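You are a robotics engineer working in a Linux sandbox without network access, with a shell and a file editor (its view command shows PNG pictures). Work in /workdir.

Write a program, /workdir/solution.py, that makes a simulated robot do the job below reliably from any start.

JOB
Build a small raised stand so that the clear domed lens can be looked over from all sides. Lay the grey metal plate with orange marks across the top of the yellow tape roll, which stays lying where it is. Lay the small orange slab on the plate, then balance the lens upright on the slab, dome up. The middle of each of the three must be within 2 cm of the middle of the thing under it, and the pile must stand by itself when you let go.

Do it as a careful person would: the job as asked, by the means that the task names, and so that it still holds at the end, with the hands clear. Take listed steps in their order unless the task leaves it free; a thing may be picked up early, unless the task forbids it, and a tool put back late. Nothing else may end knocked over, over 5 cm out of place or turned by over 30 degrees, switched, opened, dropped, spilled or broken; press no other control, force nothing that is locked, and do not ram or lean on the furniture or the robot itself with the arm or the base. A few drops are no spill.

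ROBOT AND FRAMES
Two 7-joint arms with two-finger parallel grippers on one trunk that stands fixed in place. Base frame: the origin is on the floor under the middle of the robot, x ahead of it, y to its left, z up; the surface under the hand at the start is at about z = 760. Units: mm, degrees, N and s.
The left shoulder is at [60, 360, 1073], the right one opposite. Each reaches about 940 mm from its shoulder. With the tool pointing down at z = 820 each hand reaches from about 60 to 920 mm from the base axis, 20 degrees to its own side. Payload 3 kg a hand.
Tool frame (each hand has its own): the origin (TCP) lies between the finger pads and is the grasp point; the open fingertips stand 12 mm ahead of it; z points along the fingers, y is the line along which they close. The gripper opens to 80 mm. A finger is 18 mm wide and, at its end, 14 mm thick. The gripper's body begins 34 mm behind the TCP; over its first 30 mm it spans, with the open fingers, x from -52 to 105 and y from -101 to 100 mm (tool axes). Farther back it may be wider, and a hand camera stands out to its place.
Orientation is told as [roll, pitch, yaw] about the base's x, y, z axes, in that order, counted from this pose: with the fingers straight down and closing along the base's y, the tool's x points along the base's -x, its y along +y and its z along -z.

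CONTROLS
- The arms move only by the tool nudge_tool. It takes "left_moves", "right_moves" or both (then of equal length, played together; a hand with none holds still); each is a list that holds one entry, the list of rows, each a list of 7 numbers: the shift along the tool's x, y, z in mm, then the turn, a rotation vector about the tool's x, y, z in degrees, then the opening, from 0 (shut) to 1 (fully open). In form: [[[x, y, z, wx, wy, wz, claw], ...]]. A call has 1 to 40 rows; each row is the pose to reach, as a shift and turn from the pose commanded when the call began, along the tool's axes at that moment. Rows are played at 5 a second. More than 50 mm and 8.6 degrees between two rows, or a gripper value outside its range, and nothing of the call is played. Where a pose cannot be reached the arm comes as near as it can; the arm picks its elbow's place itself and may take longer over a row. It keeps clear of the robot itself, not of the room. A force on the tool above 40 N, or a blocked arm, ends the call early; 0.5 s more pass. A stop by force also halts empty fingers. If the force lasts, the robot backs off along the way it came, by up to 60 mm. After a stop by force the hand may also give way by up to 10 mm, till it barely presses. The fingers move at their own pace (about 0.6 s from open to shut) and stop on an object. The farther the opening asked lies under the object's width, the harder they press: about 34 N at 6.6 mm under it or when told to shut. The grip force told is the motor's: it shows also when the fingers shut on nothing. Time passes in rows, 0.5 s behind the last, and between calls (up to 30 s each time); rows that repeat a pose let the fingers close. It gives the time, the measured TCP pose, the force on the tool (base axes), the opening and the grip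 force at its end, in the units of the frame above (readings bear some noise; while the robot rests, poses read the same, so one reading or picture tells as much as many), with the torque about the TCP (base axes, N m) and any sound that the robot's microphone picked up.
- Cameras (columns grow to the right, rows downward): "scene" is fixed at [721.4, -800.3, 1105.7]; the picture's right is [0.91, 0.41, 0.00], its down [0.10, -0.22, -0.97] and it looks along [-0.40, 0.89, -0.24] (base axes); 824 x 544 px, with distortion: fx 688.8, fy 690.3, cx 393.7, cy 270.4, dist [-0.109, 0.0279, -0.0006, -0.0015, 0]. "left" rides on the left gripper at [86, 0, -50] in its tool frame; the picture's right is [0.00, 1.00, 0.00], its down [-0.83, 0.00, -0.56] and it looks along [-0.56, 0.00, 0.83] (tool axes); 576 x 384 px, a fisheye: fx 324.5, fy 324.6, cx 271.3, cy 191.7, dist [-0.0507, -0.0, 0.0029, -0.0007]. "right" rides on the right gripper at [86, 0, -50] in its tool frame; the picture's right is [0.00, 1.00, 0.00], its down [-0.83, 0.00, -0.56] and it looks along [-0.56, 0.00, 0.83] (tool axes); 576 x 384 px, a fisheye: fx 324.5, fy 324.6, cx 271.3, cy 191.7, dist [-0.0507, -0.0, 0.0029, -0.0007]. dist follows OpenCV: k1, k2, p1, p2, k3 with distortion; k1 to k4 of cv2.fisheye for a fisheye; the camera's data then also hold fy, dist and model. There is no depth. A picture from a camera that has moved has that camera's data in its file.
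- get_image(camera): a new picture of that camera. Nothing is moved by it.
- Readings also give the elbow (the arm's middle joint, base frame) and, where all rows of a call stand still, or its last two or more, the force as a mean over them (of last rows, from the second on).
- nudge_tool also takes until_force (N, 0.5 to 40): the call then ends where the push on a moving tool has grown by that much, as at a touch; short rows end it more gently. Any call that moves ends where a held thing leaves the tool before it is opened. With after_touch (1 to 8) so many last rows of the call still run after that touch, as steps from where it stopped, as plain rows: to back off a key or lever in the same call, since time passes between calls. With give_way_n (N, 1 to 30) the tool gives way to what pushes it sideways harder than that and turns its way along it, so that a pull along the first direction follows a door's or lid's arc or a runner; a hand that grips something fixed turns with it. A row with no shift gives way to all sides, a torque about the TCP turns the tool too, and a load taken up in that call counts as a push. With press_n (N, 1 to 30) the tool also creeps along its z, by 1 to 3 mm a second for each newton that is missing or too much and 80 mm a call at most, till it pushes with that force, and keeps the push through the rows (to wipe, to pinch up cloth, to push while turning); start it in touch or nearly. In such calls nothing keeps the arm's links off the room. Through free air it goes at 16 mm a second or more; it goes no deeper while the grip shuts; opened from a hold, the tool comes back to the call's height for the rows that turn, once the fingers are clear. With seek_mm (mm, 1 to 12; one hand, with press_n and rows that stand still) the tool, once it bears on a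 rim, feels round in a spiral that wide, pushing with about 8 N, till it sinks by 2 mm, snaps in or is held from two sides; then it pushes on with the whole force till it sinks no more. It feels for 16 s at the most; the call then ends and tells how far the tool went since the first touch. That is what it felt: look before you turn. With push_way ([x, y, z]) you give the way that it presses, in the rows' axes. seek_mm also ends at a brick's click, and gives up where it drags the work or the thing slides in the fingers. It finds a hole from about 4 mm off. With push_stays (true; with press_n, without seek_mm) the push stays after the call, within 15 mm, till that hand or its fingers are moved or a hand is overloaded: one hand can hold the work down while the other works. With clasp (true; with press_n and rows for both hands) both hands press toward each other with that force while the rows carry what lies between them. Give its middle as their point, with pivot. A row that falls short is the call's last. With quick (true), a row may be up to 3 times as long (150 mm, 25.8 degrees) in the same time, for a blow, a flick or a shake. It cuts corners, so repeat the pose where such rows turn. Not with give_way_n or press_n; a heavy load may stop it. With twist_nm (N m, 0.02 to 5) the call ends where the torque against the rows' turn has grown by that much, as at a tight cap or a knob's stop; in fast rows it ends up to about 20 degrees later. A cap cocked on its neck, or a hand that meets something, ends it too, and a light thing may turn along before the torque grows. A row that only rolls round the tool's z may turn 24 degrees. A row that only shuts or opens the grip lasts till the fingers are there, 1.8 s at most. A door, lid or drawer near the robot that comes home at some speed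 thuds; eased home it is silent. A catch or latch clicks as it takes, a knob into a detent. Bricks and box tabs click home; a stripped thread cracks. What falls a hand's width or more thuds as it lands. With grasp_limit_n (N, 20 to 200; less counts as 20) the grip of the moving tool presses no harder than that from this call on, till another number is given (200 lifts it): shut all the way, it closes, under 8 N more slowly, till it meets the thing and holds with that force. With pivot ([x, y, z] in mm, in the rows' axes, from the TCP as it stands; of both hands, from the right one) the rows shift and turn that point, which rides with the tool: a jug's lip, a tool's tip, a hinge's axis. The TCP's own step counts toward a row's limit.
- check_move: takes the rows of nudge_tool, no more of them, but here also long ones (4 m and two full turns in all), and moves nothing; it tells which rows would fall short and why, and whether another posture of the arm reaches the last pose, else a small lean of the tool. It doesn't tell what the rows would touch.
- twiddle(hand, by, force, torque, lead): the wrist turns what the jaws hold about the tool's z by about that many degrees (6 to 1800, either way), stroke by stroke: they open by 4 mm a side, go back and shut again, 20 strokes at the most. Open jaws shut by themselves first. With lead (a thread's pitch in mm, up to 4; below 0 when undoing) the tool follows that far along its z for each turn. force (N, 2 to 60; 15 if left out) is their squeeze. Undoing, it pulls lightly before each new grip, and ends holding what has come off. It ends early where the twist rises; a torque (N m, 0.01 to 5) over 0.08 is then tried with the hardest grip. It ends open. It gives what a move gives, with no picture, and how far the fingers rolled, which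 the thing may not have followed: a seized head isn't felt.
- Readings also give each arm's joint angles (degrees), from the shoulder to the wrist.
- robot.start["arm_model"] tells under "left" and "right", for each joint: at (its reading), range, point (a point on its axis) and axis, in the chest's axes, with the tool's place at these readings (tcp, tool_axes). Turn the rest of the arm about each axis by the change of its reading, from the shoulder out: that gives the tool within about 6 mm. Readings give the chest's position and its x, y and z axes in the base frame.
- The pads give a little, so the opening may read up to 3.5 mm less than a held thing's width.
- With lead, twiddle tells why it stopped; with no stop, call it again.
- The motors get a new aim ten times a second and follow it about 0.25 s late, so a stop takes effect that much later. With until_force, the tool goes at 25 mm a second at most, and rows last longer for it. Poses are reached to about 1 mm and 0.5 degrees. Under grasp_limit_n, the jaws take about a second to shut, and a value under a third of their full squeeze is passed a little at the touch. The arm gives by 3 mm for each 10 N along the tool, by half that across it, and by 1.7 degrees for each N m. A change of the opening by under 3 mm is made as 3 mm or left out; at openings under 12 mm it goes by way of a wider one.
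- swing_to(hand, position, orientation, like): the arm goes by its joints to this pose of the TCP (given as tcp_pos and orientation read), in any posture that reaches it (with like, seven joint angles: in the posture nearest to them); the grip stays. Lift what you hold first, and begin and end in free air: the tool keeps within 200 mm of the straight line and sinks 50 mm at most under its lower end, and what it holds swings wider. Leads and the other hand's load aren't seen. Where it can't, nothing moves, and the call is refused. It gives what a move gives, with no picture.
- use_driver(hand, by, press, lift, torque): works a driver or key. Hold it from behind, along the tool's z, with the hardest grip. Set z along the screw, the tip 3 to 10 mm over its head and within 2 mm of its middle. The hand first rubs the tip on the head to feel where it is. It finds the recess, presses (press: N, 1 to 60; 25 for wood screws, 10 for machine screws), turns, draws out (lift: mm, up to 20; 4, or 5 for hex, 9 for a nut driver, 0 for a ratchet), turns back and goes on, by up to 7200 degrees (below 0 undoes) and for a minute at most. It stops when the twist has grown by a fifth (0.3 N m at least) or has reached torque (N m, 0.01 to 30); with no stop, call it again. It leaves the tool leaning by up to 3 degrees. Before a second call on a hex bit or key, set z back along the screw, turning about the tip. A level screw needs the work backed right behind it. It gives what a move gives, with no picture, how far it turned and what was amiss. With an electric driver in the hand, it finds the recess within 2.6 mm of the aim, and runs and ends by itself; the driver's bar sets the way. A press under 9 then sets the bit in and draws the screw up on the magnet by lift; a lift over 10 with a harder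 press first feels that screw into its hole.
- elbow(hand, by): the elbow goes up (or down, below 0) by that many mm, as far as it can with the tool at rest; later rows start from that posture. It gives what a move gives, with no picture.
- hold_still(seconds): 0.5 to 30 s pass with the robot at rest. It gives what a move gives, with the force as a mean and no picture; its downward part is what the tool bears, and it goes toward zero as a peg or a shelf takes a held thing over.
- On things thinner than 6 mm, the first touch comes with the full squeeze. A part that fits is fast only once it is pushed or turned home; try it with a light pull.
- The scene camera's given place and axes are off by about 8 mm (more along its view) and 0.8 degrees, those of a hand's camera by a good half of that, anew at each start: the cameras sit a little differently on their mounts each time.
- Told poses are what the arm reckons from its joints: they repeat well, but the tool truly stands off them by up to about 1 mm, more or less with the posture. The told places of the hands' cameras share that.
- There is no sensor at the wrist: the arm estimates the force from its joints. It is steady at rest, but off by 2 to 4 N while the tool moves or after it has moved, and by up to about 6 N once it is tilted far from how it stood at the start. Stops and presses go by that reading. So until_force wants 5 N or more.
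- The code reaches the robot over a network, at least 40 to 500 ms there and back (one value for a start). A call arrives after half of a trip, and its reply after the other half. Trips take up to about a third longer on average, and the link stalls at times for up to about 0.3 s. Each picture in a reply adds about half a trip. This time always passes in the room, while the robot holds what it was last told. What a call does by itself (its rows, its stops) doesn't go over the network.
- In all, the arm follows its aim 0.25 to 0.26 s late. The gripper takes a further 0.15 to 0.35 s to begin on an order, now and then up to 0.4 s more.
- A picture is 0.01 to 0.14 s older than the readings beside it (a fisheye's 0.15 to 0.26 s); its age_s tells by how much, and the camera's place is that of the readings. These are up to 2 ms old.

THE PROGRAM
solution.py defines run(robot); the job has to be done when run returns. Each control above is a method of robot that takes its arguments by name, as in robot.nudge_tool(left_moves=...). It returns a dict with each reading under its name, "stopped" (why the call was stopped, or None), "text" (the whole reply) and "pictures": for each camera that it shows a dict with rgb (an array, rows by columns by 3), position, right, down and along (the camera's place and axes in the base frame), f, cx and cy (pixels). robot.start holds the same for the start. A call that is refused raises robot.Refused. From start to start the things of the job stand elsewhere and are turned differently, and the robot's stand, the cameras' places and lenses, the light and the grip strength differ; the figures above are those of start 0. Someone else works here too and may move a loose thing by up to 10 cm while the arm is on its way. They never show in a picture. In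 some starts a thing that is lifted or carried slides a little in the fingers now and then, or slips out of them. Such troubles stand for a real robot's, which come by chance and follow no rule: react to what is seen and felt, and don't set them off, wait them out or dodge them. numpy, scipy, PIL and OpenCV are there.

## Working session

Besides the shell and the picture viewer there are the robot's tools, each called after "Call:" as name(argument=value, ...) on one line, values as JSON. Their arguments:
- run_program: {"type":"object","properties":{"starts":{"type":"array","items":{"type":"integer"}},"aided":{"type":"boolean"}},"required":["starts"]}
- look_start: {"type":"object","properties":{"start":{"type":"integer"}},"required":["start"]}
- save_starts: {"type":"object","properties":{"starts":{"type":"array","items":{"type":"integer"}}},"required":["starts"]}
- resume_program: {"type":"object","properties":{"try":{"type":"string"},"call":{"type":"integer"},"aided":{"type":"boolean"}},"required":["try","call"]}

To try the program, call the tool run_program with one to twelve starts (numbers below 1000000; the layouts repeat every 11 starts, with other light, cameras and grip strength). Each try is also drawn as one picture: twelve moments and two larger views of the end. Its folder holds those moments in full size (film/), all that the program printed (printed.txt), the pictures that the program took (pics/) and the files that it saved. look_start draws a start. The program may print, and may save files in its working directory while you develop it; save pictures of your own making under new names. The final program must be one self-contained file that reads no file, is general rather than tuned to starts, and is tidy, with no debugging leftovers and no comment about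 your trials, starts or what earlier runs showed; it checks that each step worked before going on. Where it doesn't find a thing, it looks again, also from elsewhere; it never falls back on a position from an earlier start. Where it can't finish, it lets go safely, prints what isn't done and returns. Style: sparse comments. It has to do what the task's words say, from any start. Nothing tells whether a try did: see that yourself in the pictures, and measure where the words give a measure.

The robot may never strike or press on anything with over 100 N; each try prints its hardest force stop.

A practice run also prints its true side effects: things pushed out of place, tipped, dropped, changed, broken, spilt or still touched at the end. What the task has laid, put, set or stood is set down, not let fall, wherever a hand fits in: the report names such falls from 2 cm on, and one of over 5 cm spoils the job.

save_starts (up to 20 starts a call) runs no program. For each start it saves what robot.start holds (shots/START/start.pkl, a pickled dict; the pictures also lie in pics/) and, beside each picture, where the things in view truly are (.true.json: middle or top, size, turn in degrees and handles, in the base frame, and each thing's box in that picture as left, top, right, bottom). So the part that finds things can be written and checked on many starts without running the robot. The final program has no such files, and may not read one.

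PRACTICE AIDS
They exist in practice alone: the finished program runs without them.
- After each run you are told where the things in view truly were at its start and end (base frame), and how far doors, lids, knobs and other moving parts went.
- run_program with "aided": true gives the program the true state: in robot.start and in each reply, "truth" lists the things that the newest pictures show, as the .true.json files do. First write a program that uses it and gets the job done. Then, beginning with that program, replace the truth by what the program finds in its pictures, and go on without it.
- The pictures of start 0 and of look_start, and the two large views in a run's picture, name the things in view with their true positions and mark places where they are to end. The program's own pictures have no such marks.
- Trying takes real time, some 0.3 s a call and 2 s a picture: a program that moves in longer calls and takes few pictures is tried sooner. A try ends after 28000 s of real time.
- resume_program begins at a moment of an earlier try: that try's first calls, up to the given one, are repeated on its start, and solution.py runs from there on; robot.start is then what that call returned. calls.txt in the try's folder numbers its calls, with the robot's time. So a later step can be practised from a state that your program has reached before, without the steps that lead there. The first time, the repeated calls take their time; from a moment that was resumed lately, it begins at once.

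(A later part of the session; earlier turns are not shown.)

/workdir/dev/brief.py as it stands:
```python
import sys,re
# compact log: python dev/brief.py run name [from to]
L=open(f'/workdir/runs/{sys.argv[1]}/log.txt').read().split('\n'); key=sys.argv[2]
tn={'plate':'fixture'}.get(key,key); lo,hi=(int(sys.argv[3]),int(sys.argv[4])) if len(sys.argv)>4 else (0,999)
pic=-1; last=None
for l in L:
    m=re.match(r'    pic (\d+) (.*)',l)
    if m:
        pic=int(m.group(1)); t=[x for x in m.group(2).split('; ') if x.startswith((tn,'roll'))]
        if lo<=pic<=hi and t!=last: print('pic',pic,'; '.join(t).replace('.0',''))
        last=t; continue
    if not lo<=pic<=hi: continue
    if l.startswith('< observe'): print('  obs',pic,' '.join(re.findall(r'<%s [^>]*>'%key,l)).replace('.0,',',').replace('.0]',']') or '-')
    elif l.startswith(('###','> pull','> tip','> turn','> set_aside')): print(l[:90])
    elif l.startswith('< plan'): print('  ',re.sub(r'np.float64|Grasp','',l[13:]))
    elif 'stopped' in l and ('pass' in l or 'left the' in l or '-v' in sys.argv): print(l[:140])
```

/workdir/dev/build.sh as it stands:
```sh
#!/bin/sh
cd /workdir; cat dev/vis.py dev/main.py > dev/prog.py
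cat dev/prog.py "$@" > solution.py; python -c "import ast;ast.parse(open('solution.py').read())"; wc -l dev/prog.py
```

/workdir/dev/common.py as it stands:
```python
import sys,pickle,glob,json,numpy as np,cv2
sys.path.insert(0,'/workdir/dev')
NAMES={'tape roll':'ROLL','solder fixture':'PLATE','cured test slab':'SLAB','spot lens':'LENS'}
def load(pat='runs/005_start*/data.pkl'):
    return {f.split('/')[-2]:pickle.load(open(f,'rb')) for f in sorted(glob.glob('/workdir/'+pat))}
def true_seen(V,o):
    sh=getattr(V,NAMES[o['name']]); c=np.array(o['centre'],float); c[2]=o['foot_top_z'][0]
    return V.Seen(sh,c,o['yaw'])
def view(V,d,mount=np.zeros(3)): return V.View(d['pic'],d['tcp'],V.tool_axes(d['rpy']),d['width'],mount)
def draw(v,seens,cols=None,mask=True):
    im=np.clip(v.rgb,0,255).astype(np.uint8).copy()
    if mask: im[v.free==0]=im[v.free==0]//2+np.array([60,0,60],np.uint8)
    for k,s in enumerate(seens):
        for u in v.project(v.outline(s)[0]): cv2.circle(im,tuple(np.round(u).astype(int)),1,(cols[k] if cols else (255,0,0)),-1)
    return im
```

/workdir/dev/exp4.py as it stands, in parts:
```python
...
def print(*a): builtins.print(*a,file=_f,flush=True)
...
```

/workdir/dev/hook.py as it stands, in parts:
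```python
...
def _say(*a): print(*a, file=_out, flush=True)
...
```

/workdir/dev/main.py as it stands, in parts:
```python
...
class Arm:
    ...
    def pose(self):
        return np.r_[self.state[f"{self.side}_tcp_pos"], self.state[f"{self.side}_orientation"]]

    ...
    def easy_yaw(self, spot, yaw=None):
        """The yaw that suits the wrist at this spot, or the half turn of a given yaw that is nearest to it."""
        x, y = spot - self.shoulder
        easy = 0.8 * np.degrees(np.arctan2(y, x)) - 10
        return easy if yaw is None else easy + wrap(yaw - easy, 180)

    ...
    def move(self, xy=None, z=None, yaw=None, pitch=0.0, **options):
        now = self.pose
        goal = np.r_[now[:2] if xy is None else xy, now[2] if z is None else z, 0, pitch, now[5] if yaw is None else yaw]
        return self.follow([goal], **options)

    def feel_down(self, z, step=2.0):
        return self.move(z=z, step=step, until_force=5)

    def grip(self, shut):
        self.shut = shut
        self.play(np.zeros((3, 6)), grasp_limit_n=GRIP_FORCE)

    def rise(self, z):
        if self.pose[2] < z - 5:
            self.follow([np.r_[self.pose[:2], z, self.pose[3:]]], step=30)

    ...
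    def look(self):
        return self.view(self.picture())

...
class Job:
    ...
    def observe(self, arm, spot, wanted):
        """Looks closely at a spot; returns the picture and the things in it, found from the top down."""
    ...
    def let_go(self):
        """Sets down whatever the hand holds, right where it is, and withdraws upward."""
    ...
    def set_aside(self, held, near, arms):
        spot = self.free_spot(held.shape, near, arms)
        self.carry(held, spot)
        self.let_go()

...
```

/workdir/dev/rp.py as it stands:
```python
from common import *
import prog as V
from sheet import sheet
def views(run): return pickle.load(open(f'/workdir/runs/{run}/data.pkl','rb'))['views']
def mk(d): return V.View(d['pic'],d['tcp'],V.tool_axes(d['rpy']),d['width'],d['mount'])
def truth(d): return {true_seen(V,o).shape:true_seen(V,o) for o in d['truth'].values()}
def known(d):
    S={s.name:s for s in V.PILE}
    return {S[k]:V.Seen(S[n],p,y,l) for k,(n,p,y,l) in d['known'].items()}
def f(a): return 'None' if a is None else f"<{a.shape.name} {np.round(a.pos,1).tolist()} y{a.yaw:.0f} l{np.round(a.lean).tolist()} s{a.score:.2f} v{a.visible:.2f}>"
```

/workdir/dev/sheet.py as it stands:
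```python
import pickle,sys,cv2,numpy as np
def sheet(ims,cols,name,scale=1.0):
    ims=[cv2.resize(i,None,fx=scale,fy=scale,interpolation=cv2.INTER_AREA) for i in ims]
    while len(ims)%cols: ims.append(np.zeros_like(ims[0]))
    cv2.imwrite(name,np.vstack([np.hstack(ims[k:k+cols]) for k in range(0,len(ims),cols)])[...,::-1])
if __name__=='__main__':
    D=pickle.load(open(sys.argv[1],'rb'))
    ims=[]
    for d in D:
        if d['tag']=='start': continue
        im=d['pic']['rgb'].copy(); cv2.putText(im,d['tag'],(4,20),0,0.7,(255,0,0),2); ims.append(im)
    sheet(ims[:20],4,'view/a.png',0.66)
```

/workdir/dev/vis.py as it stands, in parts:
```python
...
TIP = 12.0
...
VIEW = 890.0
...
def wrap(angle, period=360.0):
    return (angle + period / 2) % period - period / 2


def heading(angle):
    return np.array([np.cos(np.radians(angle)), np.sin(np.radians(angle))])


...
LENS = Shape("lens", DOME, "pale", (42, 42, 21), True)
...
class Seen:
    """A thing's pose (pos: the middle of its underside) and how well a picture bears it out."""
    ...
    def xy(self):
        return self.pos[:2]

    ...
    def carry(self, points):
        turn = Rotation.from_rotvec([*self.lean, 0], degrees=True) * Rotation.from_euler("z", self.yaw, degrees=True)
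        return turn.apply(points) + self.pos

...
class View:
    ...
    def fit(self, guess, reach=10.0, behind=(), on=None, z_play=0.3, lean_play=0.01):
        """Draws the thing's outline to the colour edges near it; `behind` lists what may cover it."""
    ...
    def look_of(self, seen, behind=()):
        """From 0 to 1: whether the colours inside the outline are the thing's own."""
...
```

```bash
cd /workdir; python dev/brief.py 010_start46 plate 4 44 | grep -v turn=; grep -A5 -m2 '> pull' runs/010_start46/log.txt | cut -c1-150;  python dev/brief.py 010_start46 slab 45 62| grep -v turn=
```

```text
  obs 4 -
  obs 5 <plate [396.9, -308.6, 760] y0 l[-0, 0] s0.96 v1.00>
### DROP plate -45 0 0
pic 7 fixture [610, -58, 776] y171 t11; roll [667, -44, 767] y107 t0
  obs 7 <plate [612.2, -58.5, 770.2] y-7 l[6, -6] s1.00 v0.74>
  obs 8 <plate [612.1, -58.2, 770.2] y-6 l[6, -6] s1.00 v1.00>
> pull_clear [<plate [612.1, -58.2, 770.2] y-6 l[6.0, -6.0] s1.00 v1.00>]
pic 9 fixture [578, -66, 766] y173 t0; roll [668, -44, 767] y107 t0
  obs 9 <plate [579.1, -67.8, 760] y-7 l[-0, -0] s0.91 v0.49>
  obs 10 <plate [579.3, -67.3, 760] y-8 l[0, 0] s0.98 v1.00>
### DROP plate 0 45 0
pic 12 fixture [671, 5, 776] y168 t19; roll [666, -49, 767] y107 t0
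  obs 12 <plate [672.4, 3.5, 767.7] y-12 l[-19, 3] s0.99 v1.00>
  obs 13 <plate [672.7, 2.5, 767.7] y-12 l[-19, 3] s0.99 v1.00>
> pull_clear [<plate [672.7, 2.5, 767.7] y-12 l[-19.0, 3.0] s0.99 v1.00>]
pic 14 fixture [680, 30, 766] y170 t0; roll [666, -49, 767] y107 t0
  obs 14 <plate [680, 29.5, 760] y-10 l[0, 0] s1.00 v1.00>
  obs 15 <plate [680, 31.6, 759.9] y-11 l[0, 0] s1.00 v1.00>
> pull_clear [<plate [680.0, 31.6, 759.9] y-11 l[0.0, 0.0] s1.00 v1.00>]
pic 16 fixture [691, 71, 766] y170 t0; roll [666, -49, 767] y107 t0
  obs 16 <plate [690.5, 70.4, 759.9] y-10 l[-0, 0] s0.99 v1.00>
  obs 17 <plate [689.4, 73.6, 759.9] y-10 l[0, 0] s1.00 v1.00>
### DROP plate 0 60 0
pic 19 fixture [674, 11, 773] y160 t15; roll [666, -56, 767] y107 t0
  obs 19 <plate [673.2, 10, 766.8] y-20 l[-14, 4] s1.00 v1.00>
  obs 20 <plate [674.1, 9.9, 766.7] y-20 l[-14, 4] s0.98 v1.00>
> pull_clear [<plate [674.1, 9.9, 766.7] y-20 l[-14.0, 4.0] s0.98 v1.00>]
pic 21 fixture [674, 12, 773] y161 t14; roll [666, -58, 767] y107 t0
  obs 21 <plate [674.4, 10.9, 766] y161 l[-13, 4] s1.00 v1.00>
  obs 22 <plate [675.6, 10.7, 766] y161 l[-13, 4] s0.99 v1.00>
> pull_clear [<plate [675.6, 10.7, 766.0] y161 l[-13.0, 4.0] s0.99 v1.00>]
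pic 23 fixture [681, 36, 766] y161 t0; roll [665, -59, 767] y107 t0
  obs 23 <plate [680.8, 35.5, 759.9] y162 l[-0, 0] s1.00 v1.00>
  obs 24 <plate [680.7, 37.1, 759.8] y161 l[-0, 0] s1.00 v1.00>
### DROP plate -40 40 0
pic 26 fixture [633, -3, 766] y-180 t0; roll [686, -74, 767] y93 t0
  obs 26 <plate [633, -3.4, 759.9] y-0 l[-0, 0] s0.99 v1.00>
  obs 27 <plate [632.8, -4, 759.9] y0 l[-0, 0] s0.98 v1.00>
  obs 28 <plate [634, -3.9, 759.9] y0 l[-0, 0] s0.99 v1.00>
### DROP plate 0 72 0
pic 30 fixture [683, -2, 766] y177 t0; roll [686, -74, 767] y93 t0
  obs 30 <plate [683.3, -2.8, 759.9] y-2 l[-0, 0] s0.90 v1.00>
  obs 31 <plate [683.8, -3.3, 760] y-3 l[-0, 0] s0.97 v1.00>
> pull_clear [<plate [683.8, -3.3, 760.0] y-3 l[-0.0, 0.0] s0.97 v1.00>]
pic 32 fixture [672, 40, 766] y175 t0; roll [686, -74, 767] y93 t0
  obs 32 <plate [671.2, 40.1, 759.9] y-5 l[-0, 0] s0.99 v1.00>
  obs 33 <plate [672.2, 39.7, 760] y-5 l[0, 0] s1.00 v1.00>
### DROP plate -30 0 0
pic 35 fixture [625, -76, 775] y-177 t12; roll [688, -74, 767] y93 t0
  obs 35 <plate [627.6, -76.7, 768.3] y4 l[-1, -9] s1.00 v0.72>
  obs 36 <plate [627.4, -76.7, 768.4] y4 l[-1, -9] s0.99 v1.00>
> pull_clear [<plate [627.4, -76.7, 768.4] y4 l[-1.0, -9.0] s0.99 v1.00>]
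pic 37 fixture [604, -57, 767] y-177 t1; roll [689, -74, 767] y93 t0
  obs 37 <plate [603.3, -58.1, 760] y2 l[0, -0] s0.99 v0.56>
  obs 38 <plate [604.8, -57.8, 760] y3 l[0, 0] s0.97 v1.00>
pic 40 fixture [688, -74, 805] y-177 t1; roll [689, -74, 767] y93 t0
pic 41 fixture [687, -74, 780] y-177 t0; roll [689, -74, 767] y93 t0
  obs 41 <plate [685.4, -75.3, 776.4] y3 l[-0, 0] s0.94 v1.00>
  obs 42 -
### DROP slab -50 0 0
  obs 44 <plate [685.5, -75.2, 776.4] y3 l[-0, 0] s0.80 v1.00>
> pull_clear [<plate [612.1, -58.2, 770.2] y-6 l[6.0, -6.0] s1.00 v1.00>]
    t43.8 r [577.5, -67.7, 816.4, 0.1, -0.2, 15.0] w0.0 F[-1.0, 0.5, 2.1] 
    t48.2 r [578.1, -67.8, 790.0, 0.0, 0.4, 15.1] w0.0 F[-1.0, 0.1, 0.9] 
    t48.2 r [578.1, -67.8, 790.0, 0.0, 0.4, 15.1] w0.0 F[-1.0, 0.1, 0.9] stopped in row 11 (right hand): the force on the tool change
    t50.6 r [534.6, -80.3, 785.8, 0.0, -0.1, 15.2] w0.0 F[-1.3, 0.2, 0.2] 
> let_go []
--
> pull_clear [<plate [672.7, 2.5, 767.7] y-12 l[-19.0, 3.0] s0.99 v1.00>]
    t77.9 r [678.0, 23.6, 815.8, -0.2, -0.3, 75.0] w0.0 F[-1.3, -0.3, 0.0] 
    t82.3 r [678.2, 23.0, 790.8, 0.2, 0.1, 74.8] w0.0 F[-0.4, -1.7, 1.0] 
    t82.3 r [678.2, 23.0, 790.8, 0.2, 0.1, 74.8] w0.0 F[-0.4, -1.7, 1.0] stopped in row 11 (right hand): the force on the tool change
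    t84.8 r [689.7, 66.6, 784.4, 0.1, 0.1, 74.8] w0.0 F[-1.1, -1.3, 4.3] 
> let_go []
  obs 45 <slab [633, -76.6, 773.5] y185 l[6, -16] s0.89 v1.00>
> pull_clear [<slab [633.0, -76.6, 773.5] y185 l[6.0, -16.0] s0.89 v1.00>]
pic 46 roll [689, -74, 767] y93 t0; slab [630, -78, 784] y-177 t47
  obs 46 -
  obs 47 <slab [628.8, -79, 779] y3 l[-0, -9] s0.96 v1.00>
  obs 48 <slab [632, -76.9, 775] y5 l[5, -18] s0.92 v1.00>
> pull_clear [<slab [632.0, -76.9, 775.0] y5 l[5.0, -18.0] s0.92 v1.00>]
pic 49 roll [689, -74, 767] y93 t0; slab [630, -78, 784] y-178 t47
  obs 49 -
  obs 50 <slab [633, -77.1, 773.3] y5 l[4, -15] s0.92 v1.00>
  obs 51 <slab [633.6, -76.1, 776.4] y5 l[10, -28] s0.94 v1.00>
> pull_clear [<slab [633.6, -76.1, 776.4] y5 l[10.0, -28.0] s0.94 v1.00>]
pic 52 roll [690, -74, 767] y93 t0; slab [630, -78, 783] y-178 t46
  obs 52 <slab [636.4, -73.2, 771.5] y8 l[18, -20] s0.74 v1.00>
  obs 53 <slab [634.2, -74.6, 771.6] y6 l[18, -20] s0.89 v1.00>
> pull_clear [<slab [634.2, -74.6, 771.6] y6 l[18.0, -20.0] s0.89 v1.00>]
pic 54 roll [690, -74, 767] y93 t0; slab [630, -78, 783] y-178 t45
  obs 54 -
  obs 55 <slab [633, -78.4, 774.1] y2 l[-1, -14] s0.96 v1.00>
  obs 56 <slab [633.8, -76, 776.1] y5 l[10, -27] s0.90 v1.00>
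> pull_clear [<slab [633.8, -76.0, 776.1] y5 l[10.0, -27.0] s0.90 v1.00>]
pic 57 roll [690, -74, 767] y93 t0; slab [631, -78, 783] y-178 t45
  obs 57 <slab [636, -74.1, 772.4] y6 l[13, -16] s0.85 v1.00>
  obs 58 <slab [632.9, -75, 772.4] y6 l[13, -16] s0.88 v1.00>
> pull_clear [<slab [632.9, -75.0, 772.4] y6 l[13.0, -16.0] s0.88 v1.00>]
pic 59 roll [691, -74, 767] y93 t0; slab [631, -78, 783] y-178 t44
  obs 59 -
  obs 60 <slab [633.4, -78.1, 774.5] y2 l[-1, -16] s0.96 v1.00>
  obs 61 <slab [632.7, -78.4, 774.5] y3 l[-1, -16] s0.86 v1.00>
> pull_clear [<slab [632.7, -78.4, 774.5] y3 l[-1.0, -16.0] s0.86 v1.00>]
pic 62 roll [691, -74, 767] y92 t0; slab [631, -78, 783] y-178 t44
  obs 62 <slab [637, -73.6, 771] y7 l[18, -19] s0.82 v1.00>
```

```bash
cd /workdir && cat > dev/lensdrop.py <<'EOF'


# ---- lens drop data, recovering by the truth ----
_place = Job.place
def _dplace(self, held, support):
    if held.shape is not LENS: return _place(self, held, support)
    arm = self.arm; rng = np.random.default_rng(int(support.xy[0]))
    for k in range(16):
        ang = rng.uniform(0, 360); r = rng.uniform(20, 62)
        goal = support.xy + r * heading(ang)
        held = self.carry(held, goal, support.yaw - arm.pose[5])
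        _say('### DROP', k, round(r), round(wrap(ang - support.yaw)))
        arm.opening = 56; arm.grip(False); arm.rise(VIEW)
        self.observe(arm, support.xy, LENS)
        T = _V[-1]['truth']; o = T['spot lens']; c = np.array(o['centre'], float)
        _say('### AT', np.round(c[:2] - support.xy), o['foot_top_z'], 'tilt', o['tilt'], 'slab', T['cured test slab']['centre'], 'roll', T['tape roll']['centre'], T['tape roll']['yaw'])
        self.observe(arm, c[:2], LENS)
        if o['tilt'] > 100: return _stop()
        for attempt in range(3):
            out = c[:2] - support.xy; yaw = arm.easy_yaw(c[:2], np.degrees(np.arctan2(out[1], out[0])))
            arm.opening = 58; arm.move(c[:2], 850, yaw); arm.look()
            arm.feel_down(max(770, o['foot_top_z'][0] + TIP - 3), step=3); arm.grip(True)
            _say('### GRIP', arm.width, arm.pose[2])
            held = Seen(LENS, np.r_[c[:2], arm.pose[2] - TIP])
            if arm.width > 25 and o['tilt'] < 5: break
            try: self.set_aside(held, support.xy - [120, 0], [arm])
            except Setback: self.let_go()
            self.observe(arm, arm.pose[:2], LENS); o = _V[-1]['truth']['spot lens']; c = np.array(o['centre'], float)
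            _say('### ASIDE', o['centre'], o['tilt'])
            if o['tilt'] > 100: return _stop()
    _stop()
def _stop(): raise LookupError('test over')
Job.place = _dplace
EOF
dev/build.sh dev/hook.py dev/lensdrop.py
```

```text
783 dev/prog.py
```

Call:
run_program(starts=[35,36,43], aided=true)

```text
start 35: the program ran to its end; ended at 95 s after 70 calls; force stops 0; side effects: lens tipped; picture: runs/011_start35/film.png
truly, at the start (base frame, mm): solder fixture middle [396.0, -308.0, 766.0], turned 180.0 degrees; tape roll middle [666.0, -44.0, 767.0], turned 107.0 degrees; cured test slab middle [393.0, -129.0, 768.0], turned 111.0 degrees; spot lens middle [470.0, -37.0, 770.0], turned 2.0 degrees; neon offcut middle [711.0, 277.0, 763.0]; neon offcut middle [721.0, 356.0, 766.0]; wiping cloth middle [536.0, 339.0, 761.0], its own corners [[511.0, 470.0, 761.0], [413.0, 299.0, 761.0], [558.0, 213.0, 761.0], [656.0, 384.0, 761.0]], 100% lying open; neon strip middle [574.0, 299.0, 769.0], turned -111.0 degrees; wiping cloth middle [644.0, -191.0, 763.0], its own corners [[641.0, -76.0, 761.0], [536.0, -236.0, 761.0], [654.0, -305.0, 761.0], [747.0, -157.0, 761.0]], 95% lying open; neon strip middle [552.0, 303.0, 769.0], turned -112.0 degrees; neon strip middle [537.0, 326.0, 769.0], turned -113.0 degrees; neon strip middle [571.0, 347.0, 784.0], turned -94.0 degrees; neon strip middle [515.0, 331.0, 769.0], turned -115.0 degrees; neon strip middle [541.0, 350.0, 784.0], turned -97.0 degrees; neon strip middle [512.0, 353.0, 784.0], turned -99.0 degrees; neon strip middle [500.0, 354.0, 769.0], turned -116.0 degrees
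truly, at the end (base frame, mm): solder fixture middle [664.0, -43.0, 780.0], turned 180.0 degrees; tape roll middle [667.0, -43.0, 767.0], turned 107.0 degrees; cured test slab middle [661.0, -44.0, 794.0], turned 179.0 degrees; spot lens middle [693.0, 37.0, 772.0], turned -107.0 degrees; neon strip middle [512.0, 353.0, 784.0], turned -99.0 degrees; neon strip middle [477.0, 359.0, 769.0], turned -117.0 degrees; neon strip middle [541.0, 350.0, 784.0], turned -97.0 degrees; neon strip middle [500.0, 354.0, 769.0], turned -116.0 degrees; neon strip middle [515.0, 331.0, 769.0], turned -115.0 degrees; neon strip middle [571.0, 347.0, 784.0], turned -94.0 degrees; neon strip middle [537.0, 326.0, 769.0], turned -113.0 degrees; wiping cloth middle [536.0, 339.0, 761.0], its own corners [[511.0, 470.0, 761.0], [413.0, 299.0, 761.0], [558.0, 213.0, 761.0], [656.0, 384.0, 761.0]], 100% lying open; neon strip middle [552.0, 303.0, 769.0], turned -112.0 degrees; neon strip middle [574.0, 299.0, 769.0], turned -111.0 degrees
truly, parts that move: plunger can dish slides from 0 (shut) to 14 (open) mm: -0 at the start, -0 to -0 on the way, -0 at the end
Looking again: the lens is no longer under the hand.
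Giving up: test over.
The plate lies on the tape roll, 2 mm from its middle.
The slab lies on the plate, 4 mm from its middle.
Not done: the lens is not in place on the slab.

start 36: the program ran to its end; ended at 101 s after 70 calls; force stops 0; side effects: lens tipped; picture: runs/011_start36/film.png
truly, at the start (base frame, mm): solder fixture middle [327.0, -170.0, 766.0], turned 180.0 degrees; tape roll middle [500.0, -112.0, 767.0], turned 75.0 degrees; cured test slab middle [419.0, 12.0, 768.0], turned 125.0 degrees; spot lens middle [258.0, -45.0, 770.0], turned 16.0 degrees; wiping cloth middle [594.0, -191.0, 763.0], its own corners [[591.0, -76.0, 761.0], [486.0, -236.0, 761.0], [604.0, -305.0, 761.0], [697.0, -157.0, 761.0]], 95% lying open; wiping cloth middle [486.0, 339.0, 761.0], its own corners [[461.0, 470.0, 761.0], [363.0, 299.0, 761.0], [508.0, 213.0, 761.0], [606.0, 384.0, 761.0]], 100% lying open; plunger can dish middle [936.0, -476.0, 942.0], slid to -0.0 (shut 0.0, open 14.0); neon offcut middle [661.0, 277.0, 763.0]; neon strip middle [502.0, 303.0, 769.0], turned -112.0 degrees; neon strip middle [524.0, 299.0, 769.0], turned -111.0 degrees; plunger can middle [936.0, -466.0, 825.0], turned 180.0 degrees; neon strip middle [487.0, 326.0, 769.0], turned -113.0 degrees; neon strip middle [465.0, 331.0, 769.0], turned -115.0 degrees; neon strip middle [521.0, 347.0, 784.0], turned -94.0 degrees; neon strip middle [491.0, 350.0, 784.0], turned -97.0 degrees; neon strip middle [462.0, 353.0, 784.0], turned -99.0 degrees
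truly, at the end (base frame, mm): solder fixture middle [498.0, -112.0, 780.0], turned -180.0 degrees; tape roll middle [500.0, -112.0, 767.0], turned 75.0 degrees; cured test slab middle [499.0, -111.0, 794.0], turned -179.0 degrees; spot lens middle [400.0, -113.0, 770.0], turned -55.0 degrees; neon strip middle [462.0, 353.0, 784.0], turned -99.0 degrees; neon strip middle [427.0, 359.0, 769.0], turned -117.0 degrees; neon strip middle [491.0, 350.0, 784.0], turned -97.0 degrees; neon strip middle [450.0, 354.0, 769.0], turned -116.0 degrees; neon strip middle [521.0, 347.0, 784.0], turned -94.0 degrees; neon strip middle [465.0, 331.0, 769.0], turned -115.0 degrees; neon strip middle [487.0, 326.0, 769.0], turned -113.0 degrees; neon strip middle [502.0, 303.0, 769.0], turned -112.0 degrees; wiping cloth middle [486.0, 339.0, 761.0], its own corners [[461.0, 470.0, 761.0], [363.0, 299.0, 761.0], [508.0, 213.0, 761.0], [606.0, 384.0, 761.0]], 100% lying open; neon strip middle [524.0, 299.0, 769.0], turned -111.0 degrees
truly, parts that move: plunger can dish slides from 0 (shut) to 14 (open) mm: -0 at the start, -0 to -0 on the way, -0 at the end
Looking again: the lens is no longer under the hand.
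Giving up: test over.
The plate lies on the tape roll, 2 mm from its middle.
The slab lies on the plate, 1 mm from its middle.
Not done: the lens is not in place on the slab.

start 43: the program ran to its end; ended at 104 s after 70 calls; force stops 0; side effects: lens tipped; picture: runs/011_start43/film.png
truly, at the start (base frame, mm): solder fixture middle [333.0, -127.0, 766.0], turned 180.0 degrees; tape roll middle [569.0, -25.0, 767.0], turned -79.0 degrees; cured test slab middle [564.0, 95.0, 768.0], turned 6.0 degrees; spot lens middle [362.0, 34.0, 770.0], turned 177.0 degrees; wiping cloth middle [644.0, -141.0, 763.0], its own corners [[641.0, -26.0, 761.0], [536.0, -186.0, 761.0], [654.0, -255.0, 761.0], [747.0, -107.0, 761.0]], 95% lying open; neon offcut middle [711.0, 327.0, 763.0]; neon offcut middle [721.0, 406.0, 766.0]; neon strip middle [574.0, 349.0, 769.0], turned -111.0 degrees; wiping cloth middle [536.0, 389.0, 761.0], its own corners [[511.0, 520.0, 761.0], [413.0, 349.0, 761.0], [558.0, 263.0, 761.0], [656.0, 434.0, 761.0]], 100% lying open; neon strip middle [552.0, 353.0, 769.0], turned -112.0 degrees; neon strip middle [537.0, 376.0, 769.0], turned -113.0 degrees; neon strip middle [571.0, 397.0, 784.0], turned -94.0 degrees; neon strip middle [515.0, 381.0, 769.0], turned -115.0 degrees; neon strip middle [541.0, 400.0, 784.0], turned -97.0 degrees; neon strip middle [512.0, 403.0, 784.0], turned -99.0 degrees; neon strip middle [500.0, 404.0, 769.0], turned -116.0 degrees
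truly, at the end (base frame, mm): solder fixture middle [568.0, -26.0, 780.0], turned -180.0 degrees; tape roll middle [569.0, -25.0, 767.0], turned -79.0 degrees; cured test slab middle [569.0, -27.0, 794.0], turned 0.0 degrees; spot lens middle [668.0, -35.0, 770.0], turned 90.0 degrees; neon strip middle [512.0, 403.0, 784.0], turned -99.0 degrees; neon strip middle [477.0, 409.0, 769.0], turned -117.0 degrees; neon strip middle [541.0, 400.0, 784.0], turned -97.0 degrees; neon strip middle [500.0, 404.0, 769.0], turned -116.0 degrees; neon strip middle [515.0, 381.0, 769.0], turned -115.0 degrees; neon strip middle [571.0, 397.0, 784.0], turned -94.0 degrees; neon strip middle [537.0, 376.0, 769.0], turned -113.0 degrees; wiping cloth middle [536.0, 389.0, 761.0], its own corners [[511.0, 520.0, 761.0], [413.0, 349.0, 761.0], [558.0, 263.0, 761.0], [656.0, 434.0, 761.0]], 100% lying open; neon strip middle [552.0, 353.0, 769.0], turned -112.0 degrees; neon strip middle [574.0, 349.0, 769.0], turned -111.0 degrees
truly, parts that move: plunger can dish slides from 0 (shut) to 14 (open) mm: -0 at the start, -0 to -0 on the way, -0 at the end
Looking again: the lens is no longer under the hand.
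Giving up: test over.
The plate lies on the tape roll, 2 mm from its middle.
The slab lies on the plate, 1 mm from its middle.
Not done: the lens is not in place on the slab.
```

```bash
cd /workdir; for r in runs/011_*; do echo $r; grep '###' $r/log.txt | cut -c5- | sed 's/\.0//g' | tr '\n' ' ' | sed 's/DROP/\nDROP/g' | cut -c1-260; echo; done
```

```text
runs/011_start35

DROP 0 21 -131 AT [34. 81.] [745, 798] tilt 134 slab [661, -44, 794] roll [667, -43, 767] 107 

runs/011_start36

DROP 0 46 166 AT [-97.  -2.] [752, 788] tilt 164 slab [499, -111, 794] roll [500, -112, 767] 75 

runs/011_start43

DROP 0 54 -11 AT [102.  -7.] [754, 786] tilt 164 slab [569, -27, 794] roll [569, -25, 767] -79 
```

```bash
cd /workdir && cat > dev/t2.py <<'EOF'
from rp import *
ims=[]
for run in ('011_start35','011_start36','011_start43'):
    D=views(run)
    for k,d in enumerate(D):
        o=d['truth']['spot lens']
        if np.linalg.norm(d['tcp'][:2]-o['centre'][:2])<110 and d['tcp'][2]<900 and d['width']>50:
            v=mk(d); t=truth(d)[V.LENS]
            if o['tilt']<5:
                s=v.fit(t,10)
                if k>10: print(run,k,np.round(d['tcp']),o['centre'],f(s),v.look_of(s))
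            else:
                ims.append(d['pic']['rgb'].copy()); print(run,k,o)
sheet(ims,2,'view/a.png',1.2)
EOF
python dev/t2.py; grep -B12 -m1 -A3 'DROP' runs/011_start35/log.txt | cut -c1-150 | head -5
```

```text
011_start35 13 [464. -29. 890.] [470.0, -37.0, 770.0] <lens [469.4, -37.7, 760.0] y2 l[-0.0, -0.0] s0.96 v1.00> 1.0
011_start35 14 [469. -37. 808.] [537.0, -29.0, 771.0] <lens [526.0, -30.2, 760.0] y3 l[-0.0, -0.0] s0.92 v1.00> 1.0
011_start35 15 [470. -38. 890.] [545.0, -28.0, 770.0] <lens [543.0, -28.0, 760.0] y3 l[-0.0, 0.0] s1.00 v1.00> 1.0
011_start35 16 [543. -28. 890.] [545.0, -28.0, 770.0] <lens [544.1, -27.1, 760.0] y3 l[0.0, -0.0] s0.97 v1.00> 1.0
011_start35 17 [544. -27. 813.] [545.0, -28.0, 770.0] <lens [543.9, -27.2, 760.0] y3 l[-0.0, 0.0] s0.93 v1.00> 1.0
011_start35 18 {'name': 'spot lens', 'centre': [693.0, 37.0, 772.0], 'size': [42.0, 42.0, 21.0], 'yaw': -107.0, 'tilt': 134, 'foot_top_z': [745.0, 798.0]}
011_start35 19 {'name': 'spot lens', 'centre': [693.0, 37.0, 772.0], 'size': [42.0, 42.0, 21.0], 'yaw': -107.0, 'tilt': 134, 'foot_top_z': [745.0, 798.0]}
011_start36 13 [258. -46. 890.] [258.0, -45.0, 770.0] <lens [256.6, -44.5, 760.1] y16 l[0.0, -0.0] s1.00 v1.00> 1.0
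011_start36 14 [257. -44. 808.] [289.0, -98.0, 770.0] <lens [288.9, -98.0, 760.0] y13 l[0.0, 0.0] s1.00 v1.00> 1.0
011_start36 15 [256. -44. 890.] [289.0, -98.0, 770.0] <lens [288.6, -98.2, 760.0] y13 l[0.0, -0.0] s0.92 v1.00> 1.0
011_start36 16 [288. -98. 890.] [289.0, -98.0, 770.0] <lens [288.7, -97.9, 760.1] y13 l[0.0, -0.0] s0.91 v1.00> 1.0
011_start36 17 [288. -98. 808.] [289.0, -98.0, 770.0] <lens [289.1, -99.0, 760.0] y13 l[0.0, 0.0] s1.00 v1.00> 1.0
011_start36 18 {'name': 'spot lens', 'centre': [400.0, -113.0, 770.0], 'size': [42.0, 42.0, 21.0], 'yaw': -55.0, 'tilt': 164, 'foot_top_z': [752.0, 788.0]}
011_start36 19 {'name': 'spot lens', 'centre': [400.0, -113.0, 770.0], 'size': [42.0, 42.0, 21.0], 'yaw': -55.0, 'tilt': 164, 'foot_top_z': [752.0, 788.0]}
011_start43 13 [358.  33. 890.] [362.0, 34.0, 770.0] <lens [360.7, 32.8, 760.0] y177 l[-0.0, 0.0] s1.00 v1.00> 1.0
011_start43 14 [360.  32. 809.] [369.0, 123.0, 770.0] <lens [369.0, 123.0, 760.0] y-180 l[0.0, 0.0] s0.00 v0.35> 0.0
011_start43 15 [360.  33. 890.] [369.0, 123.0, 770.0] <lens [366.2, 120.4, 759.9] y-180 l[-0.0, 0.0] s1.00 v1.00> 1.0
011_start43 16 [366. 121. 891.] [369.0, 123.0, 770.0] <lens [367.1, 122.2, 760.1] y-180 l[0.0, -0.0] s1.00 v1.00> 1.0
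011_start43 17 [368. 122. 807.] [369.0, 123.0, 770.0] <lens [367.5, 121.8, 760.0] y-180 l[0.0, -0.0] s1.00 v1.00> 1.0
011_start43 18 {'name': 'spot lens', 'centre': [668.0, -35.0, 770.0], 'size': [42.0, 42.0, 21.0], 'yaw': 90.0, 'tilt': 164, 'foot_top_z': [754.0, 786.0]}
011_start43 19 {'name': 'spot lens', 'centre': [668.0, -35.0, 770.0], 'size': [42.0, 42.0, 21.0], 'yaw': 90.0, 'tilt': 164, 'foot_top_z': [754.0, 786.0]}
< plan_grasp Grasp(turn=15, width=42, gap=10, slide=0, height=-2)
    t73.7 r [544.3, -26.9, 813.4, 0.1, -0.3, 14.9] w61.6 F[-0.8, 0.2, 2.0] 
    pic 17 fixture [664.0, -43.0, 780.0] y180 t0; roll [667.0, -43.0, 767.0] y107 t0; slab [661.0, -44.0, 794.0] y179 t0; lens [545.0, -28.0, 770.0] y
    t74.7 r [544.3, -26.9, 809.8, 0.1, -0.3, 14.9] w61.6 F[-0.5, 0.7, 2.2] 
    t76.7 r [544.2, -26.9, 778.5, 0.2, 0.2, 15.0] w61.6 F[-0.9, -0.3, 0.8] 
```

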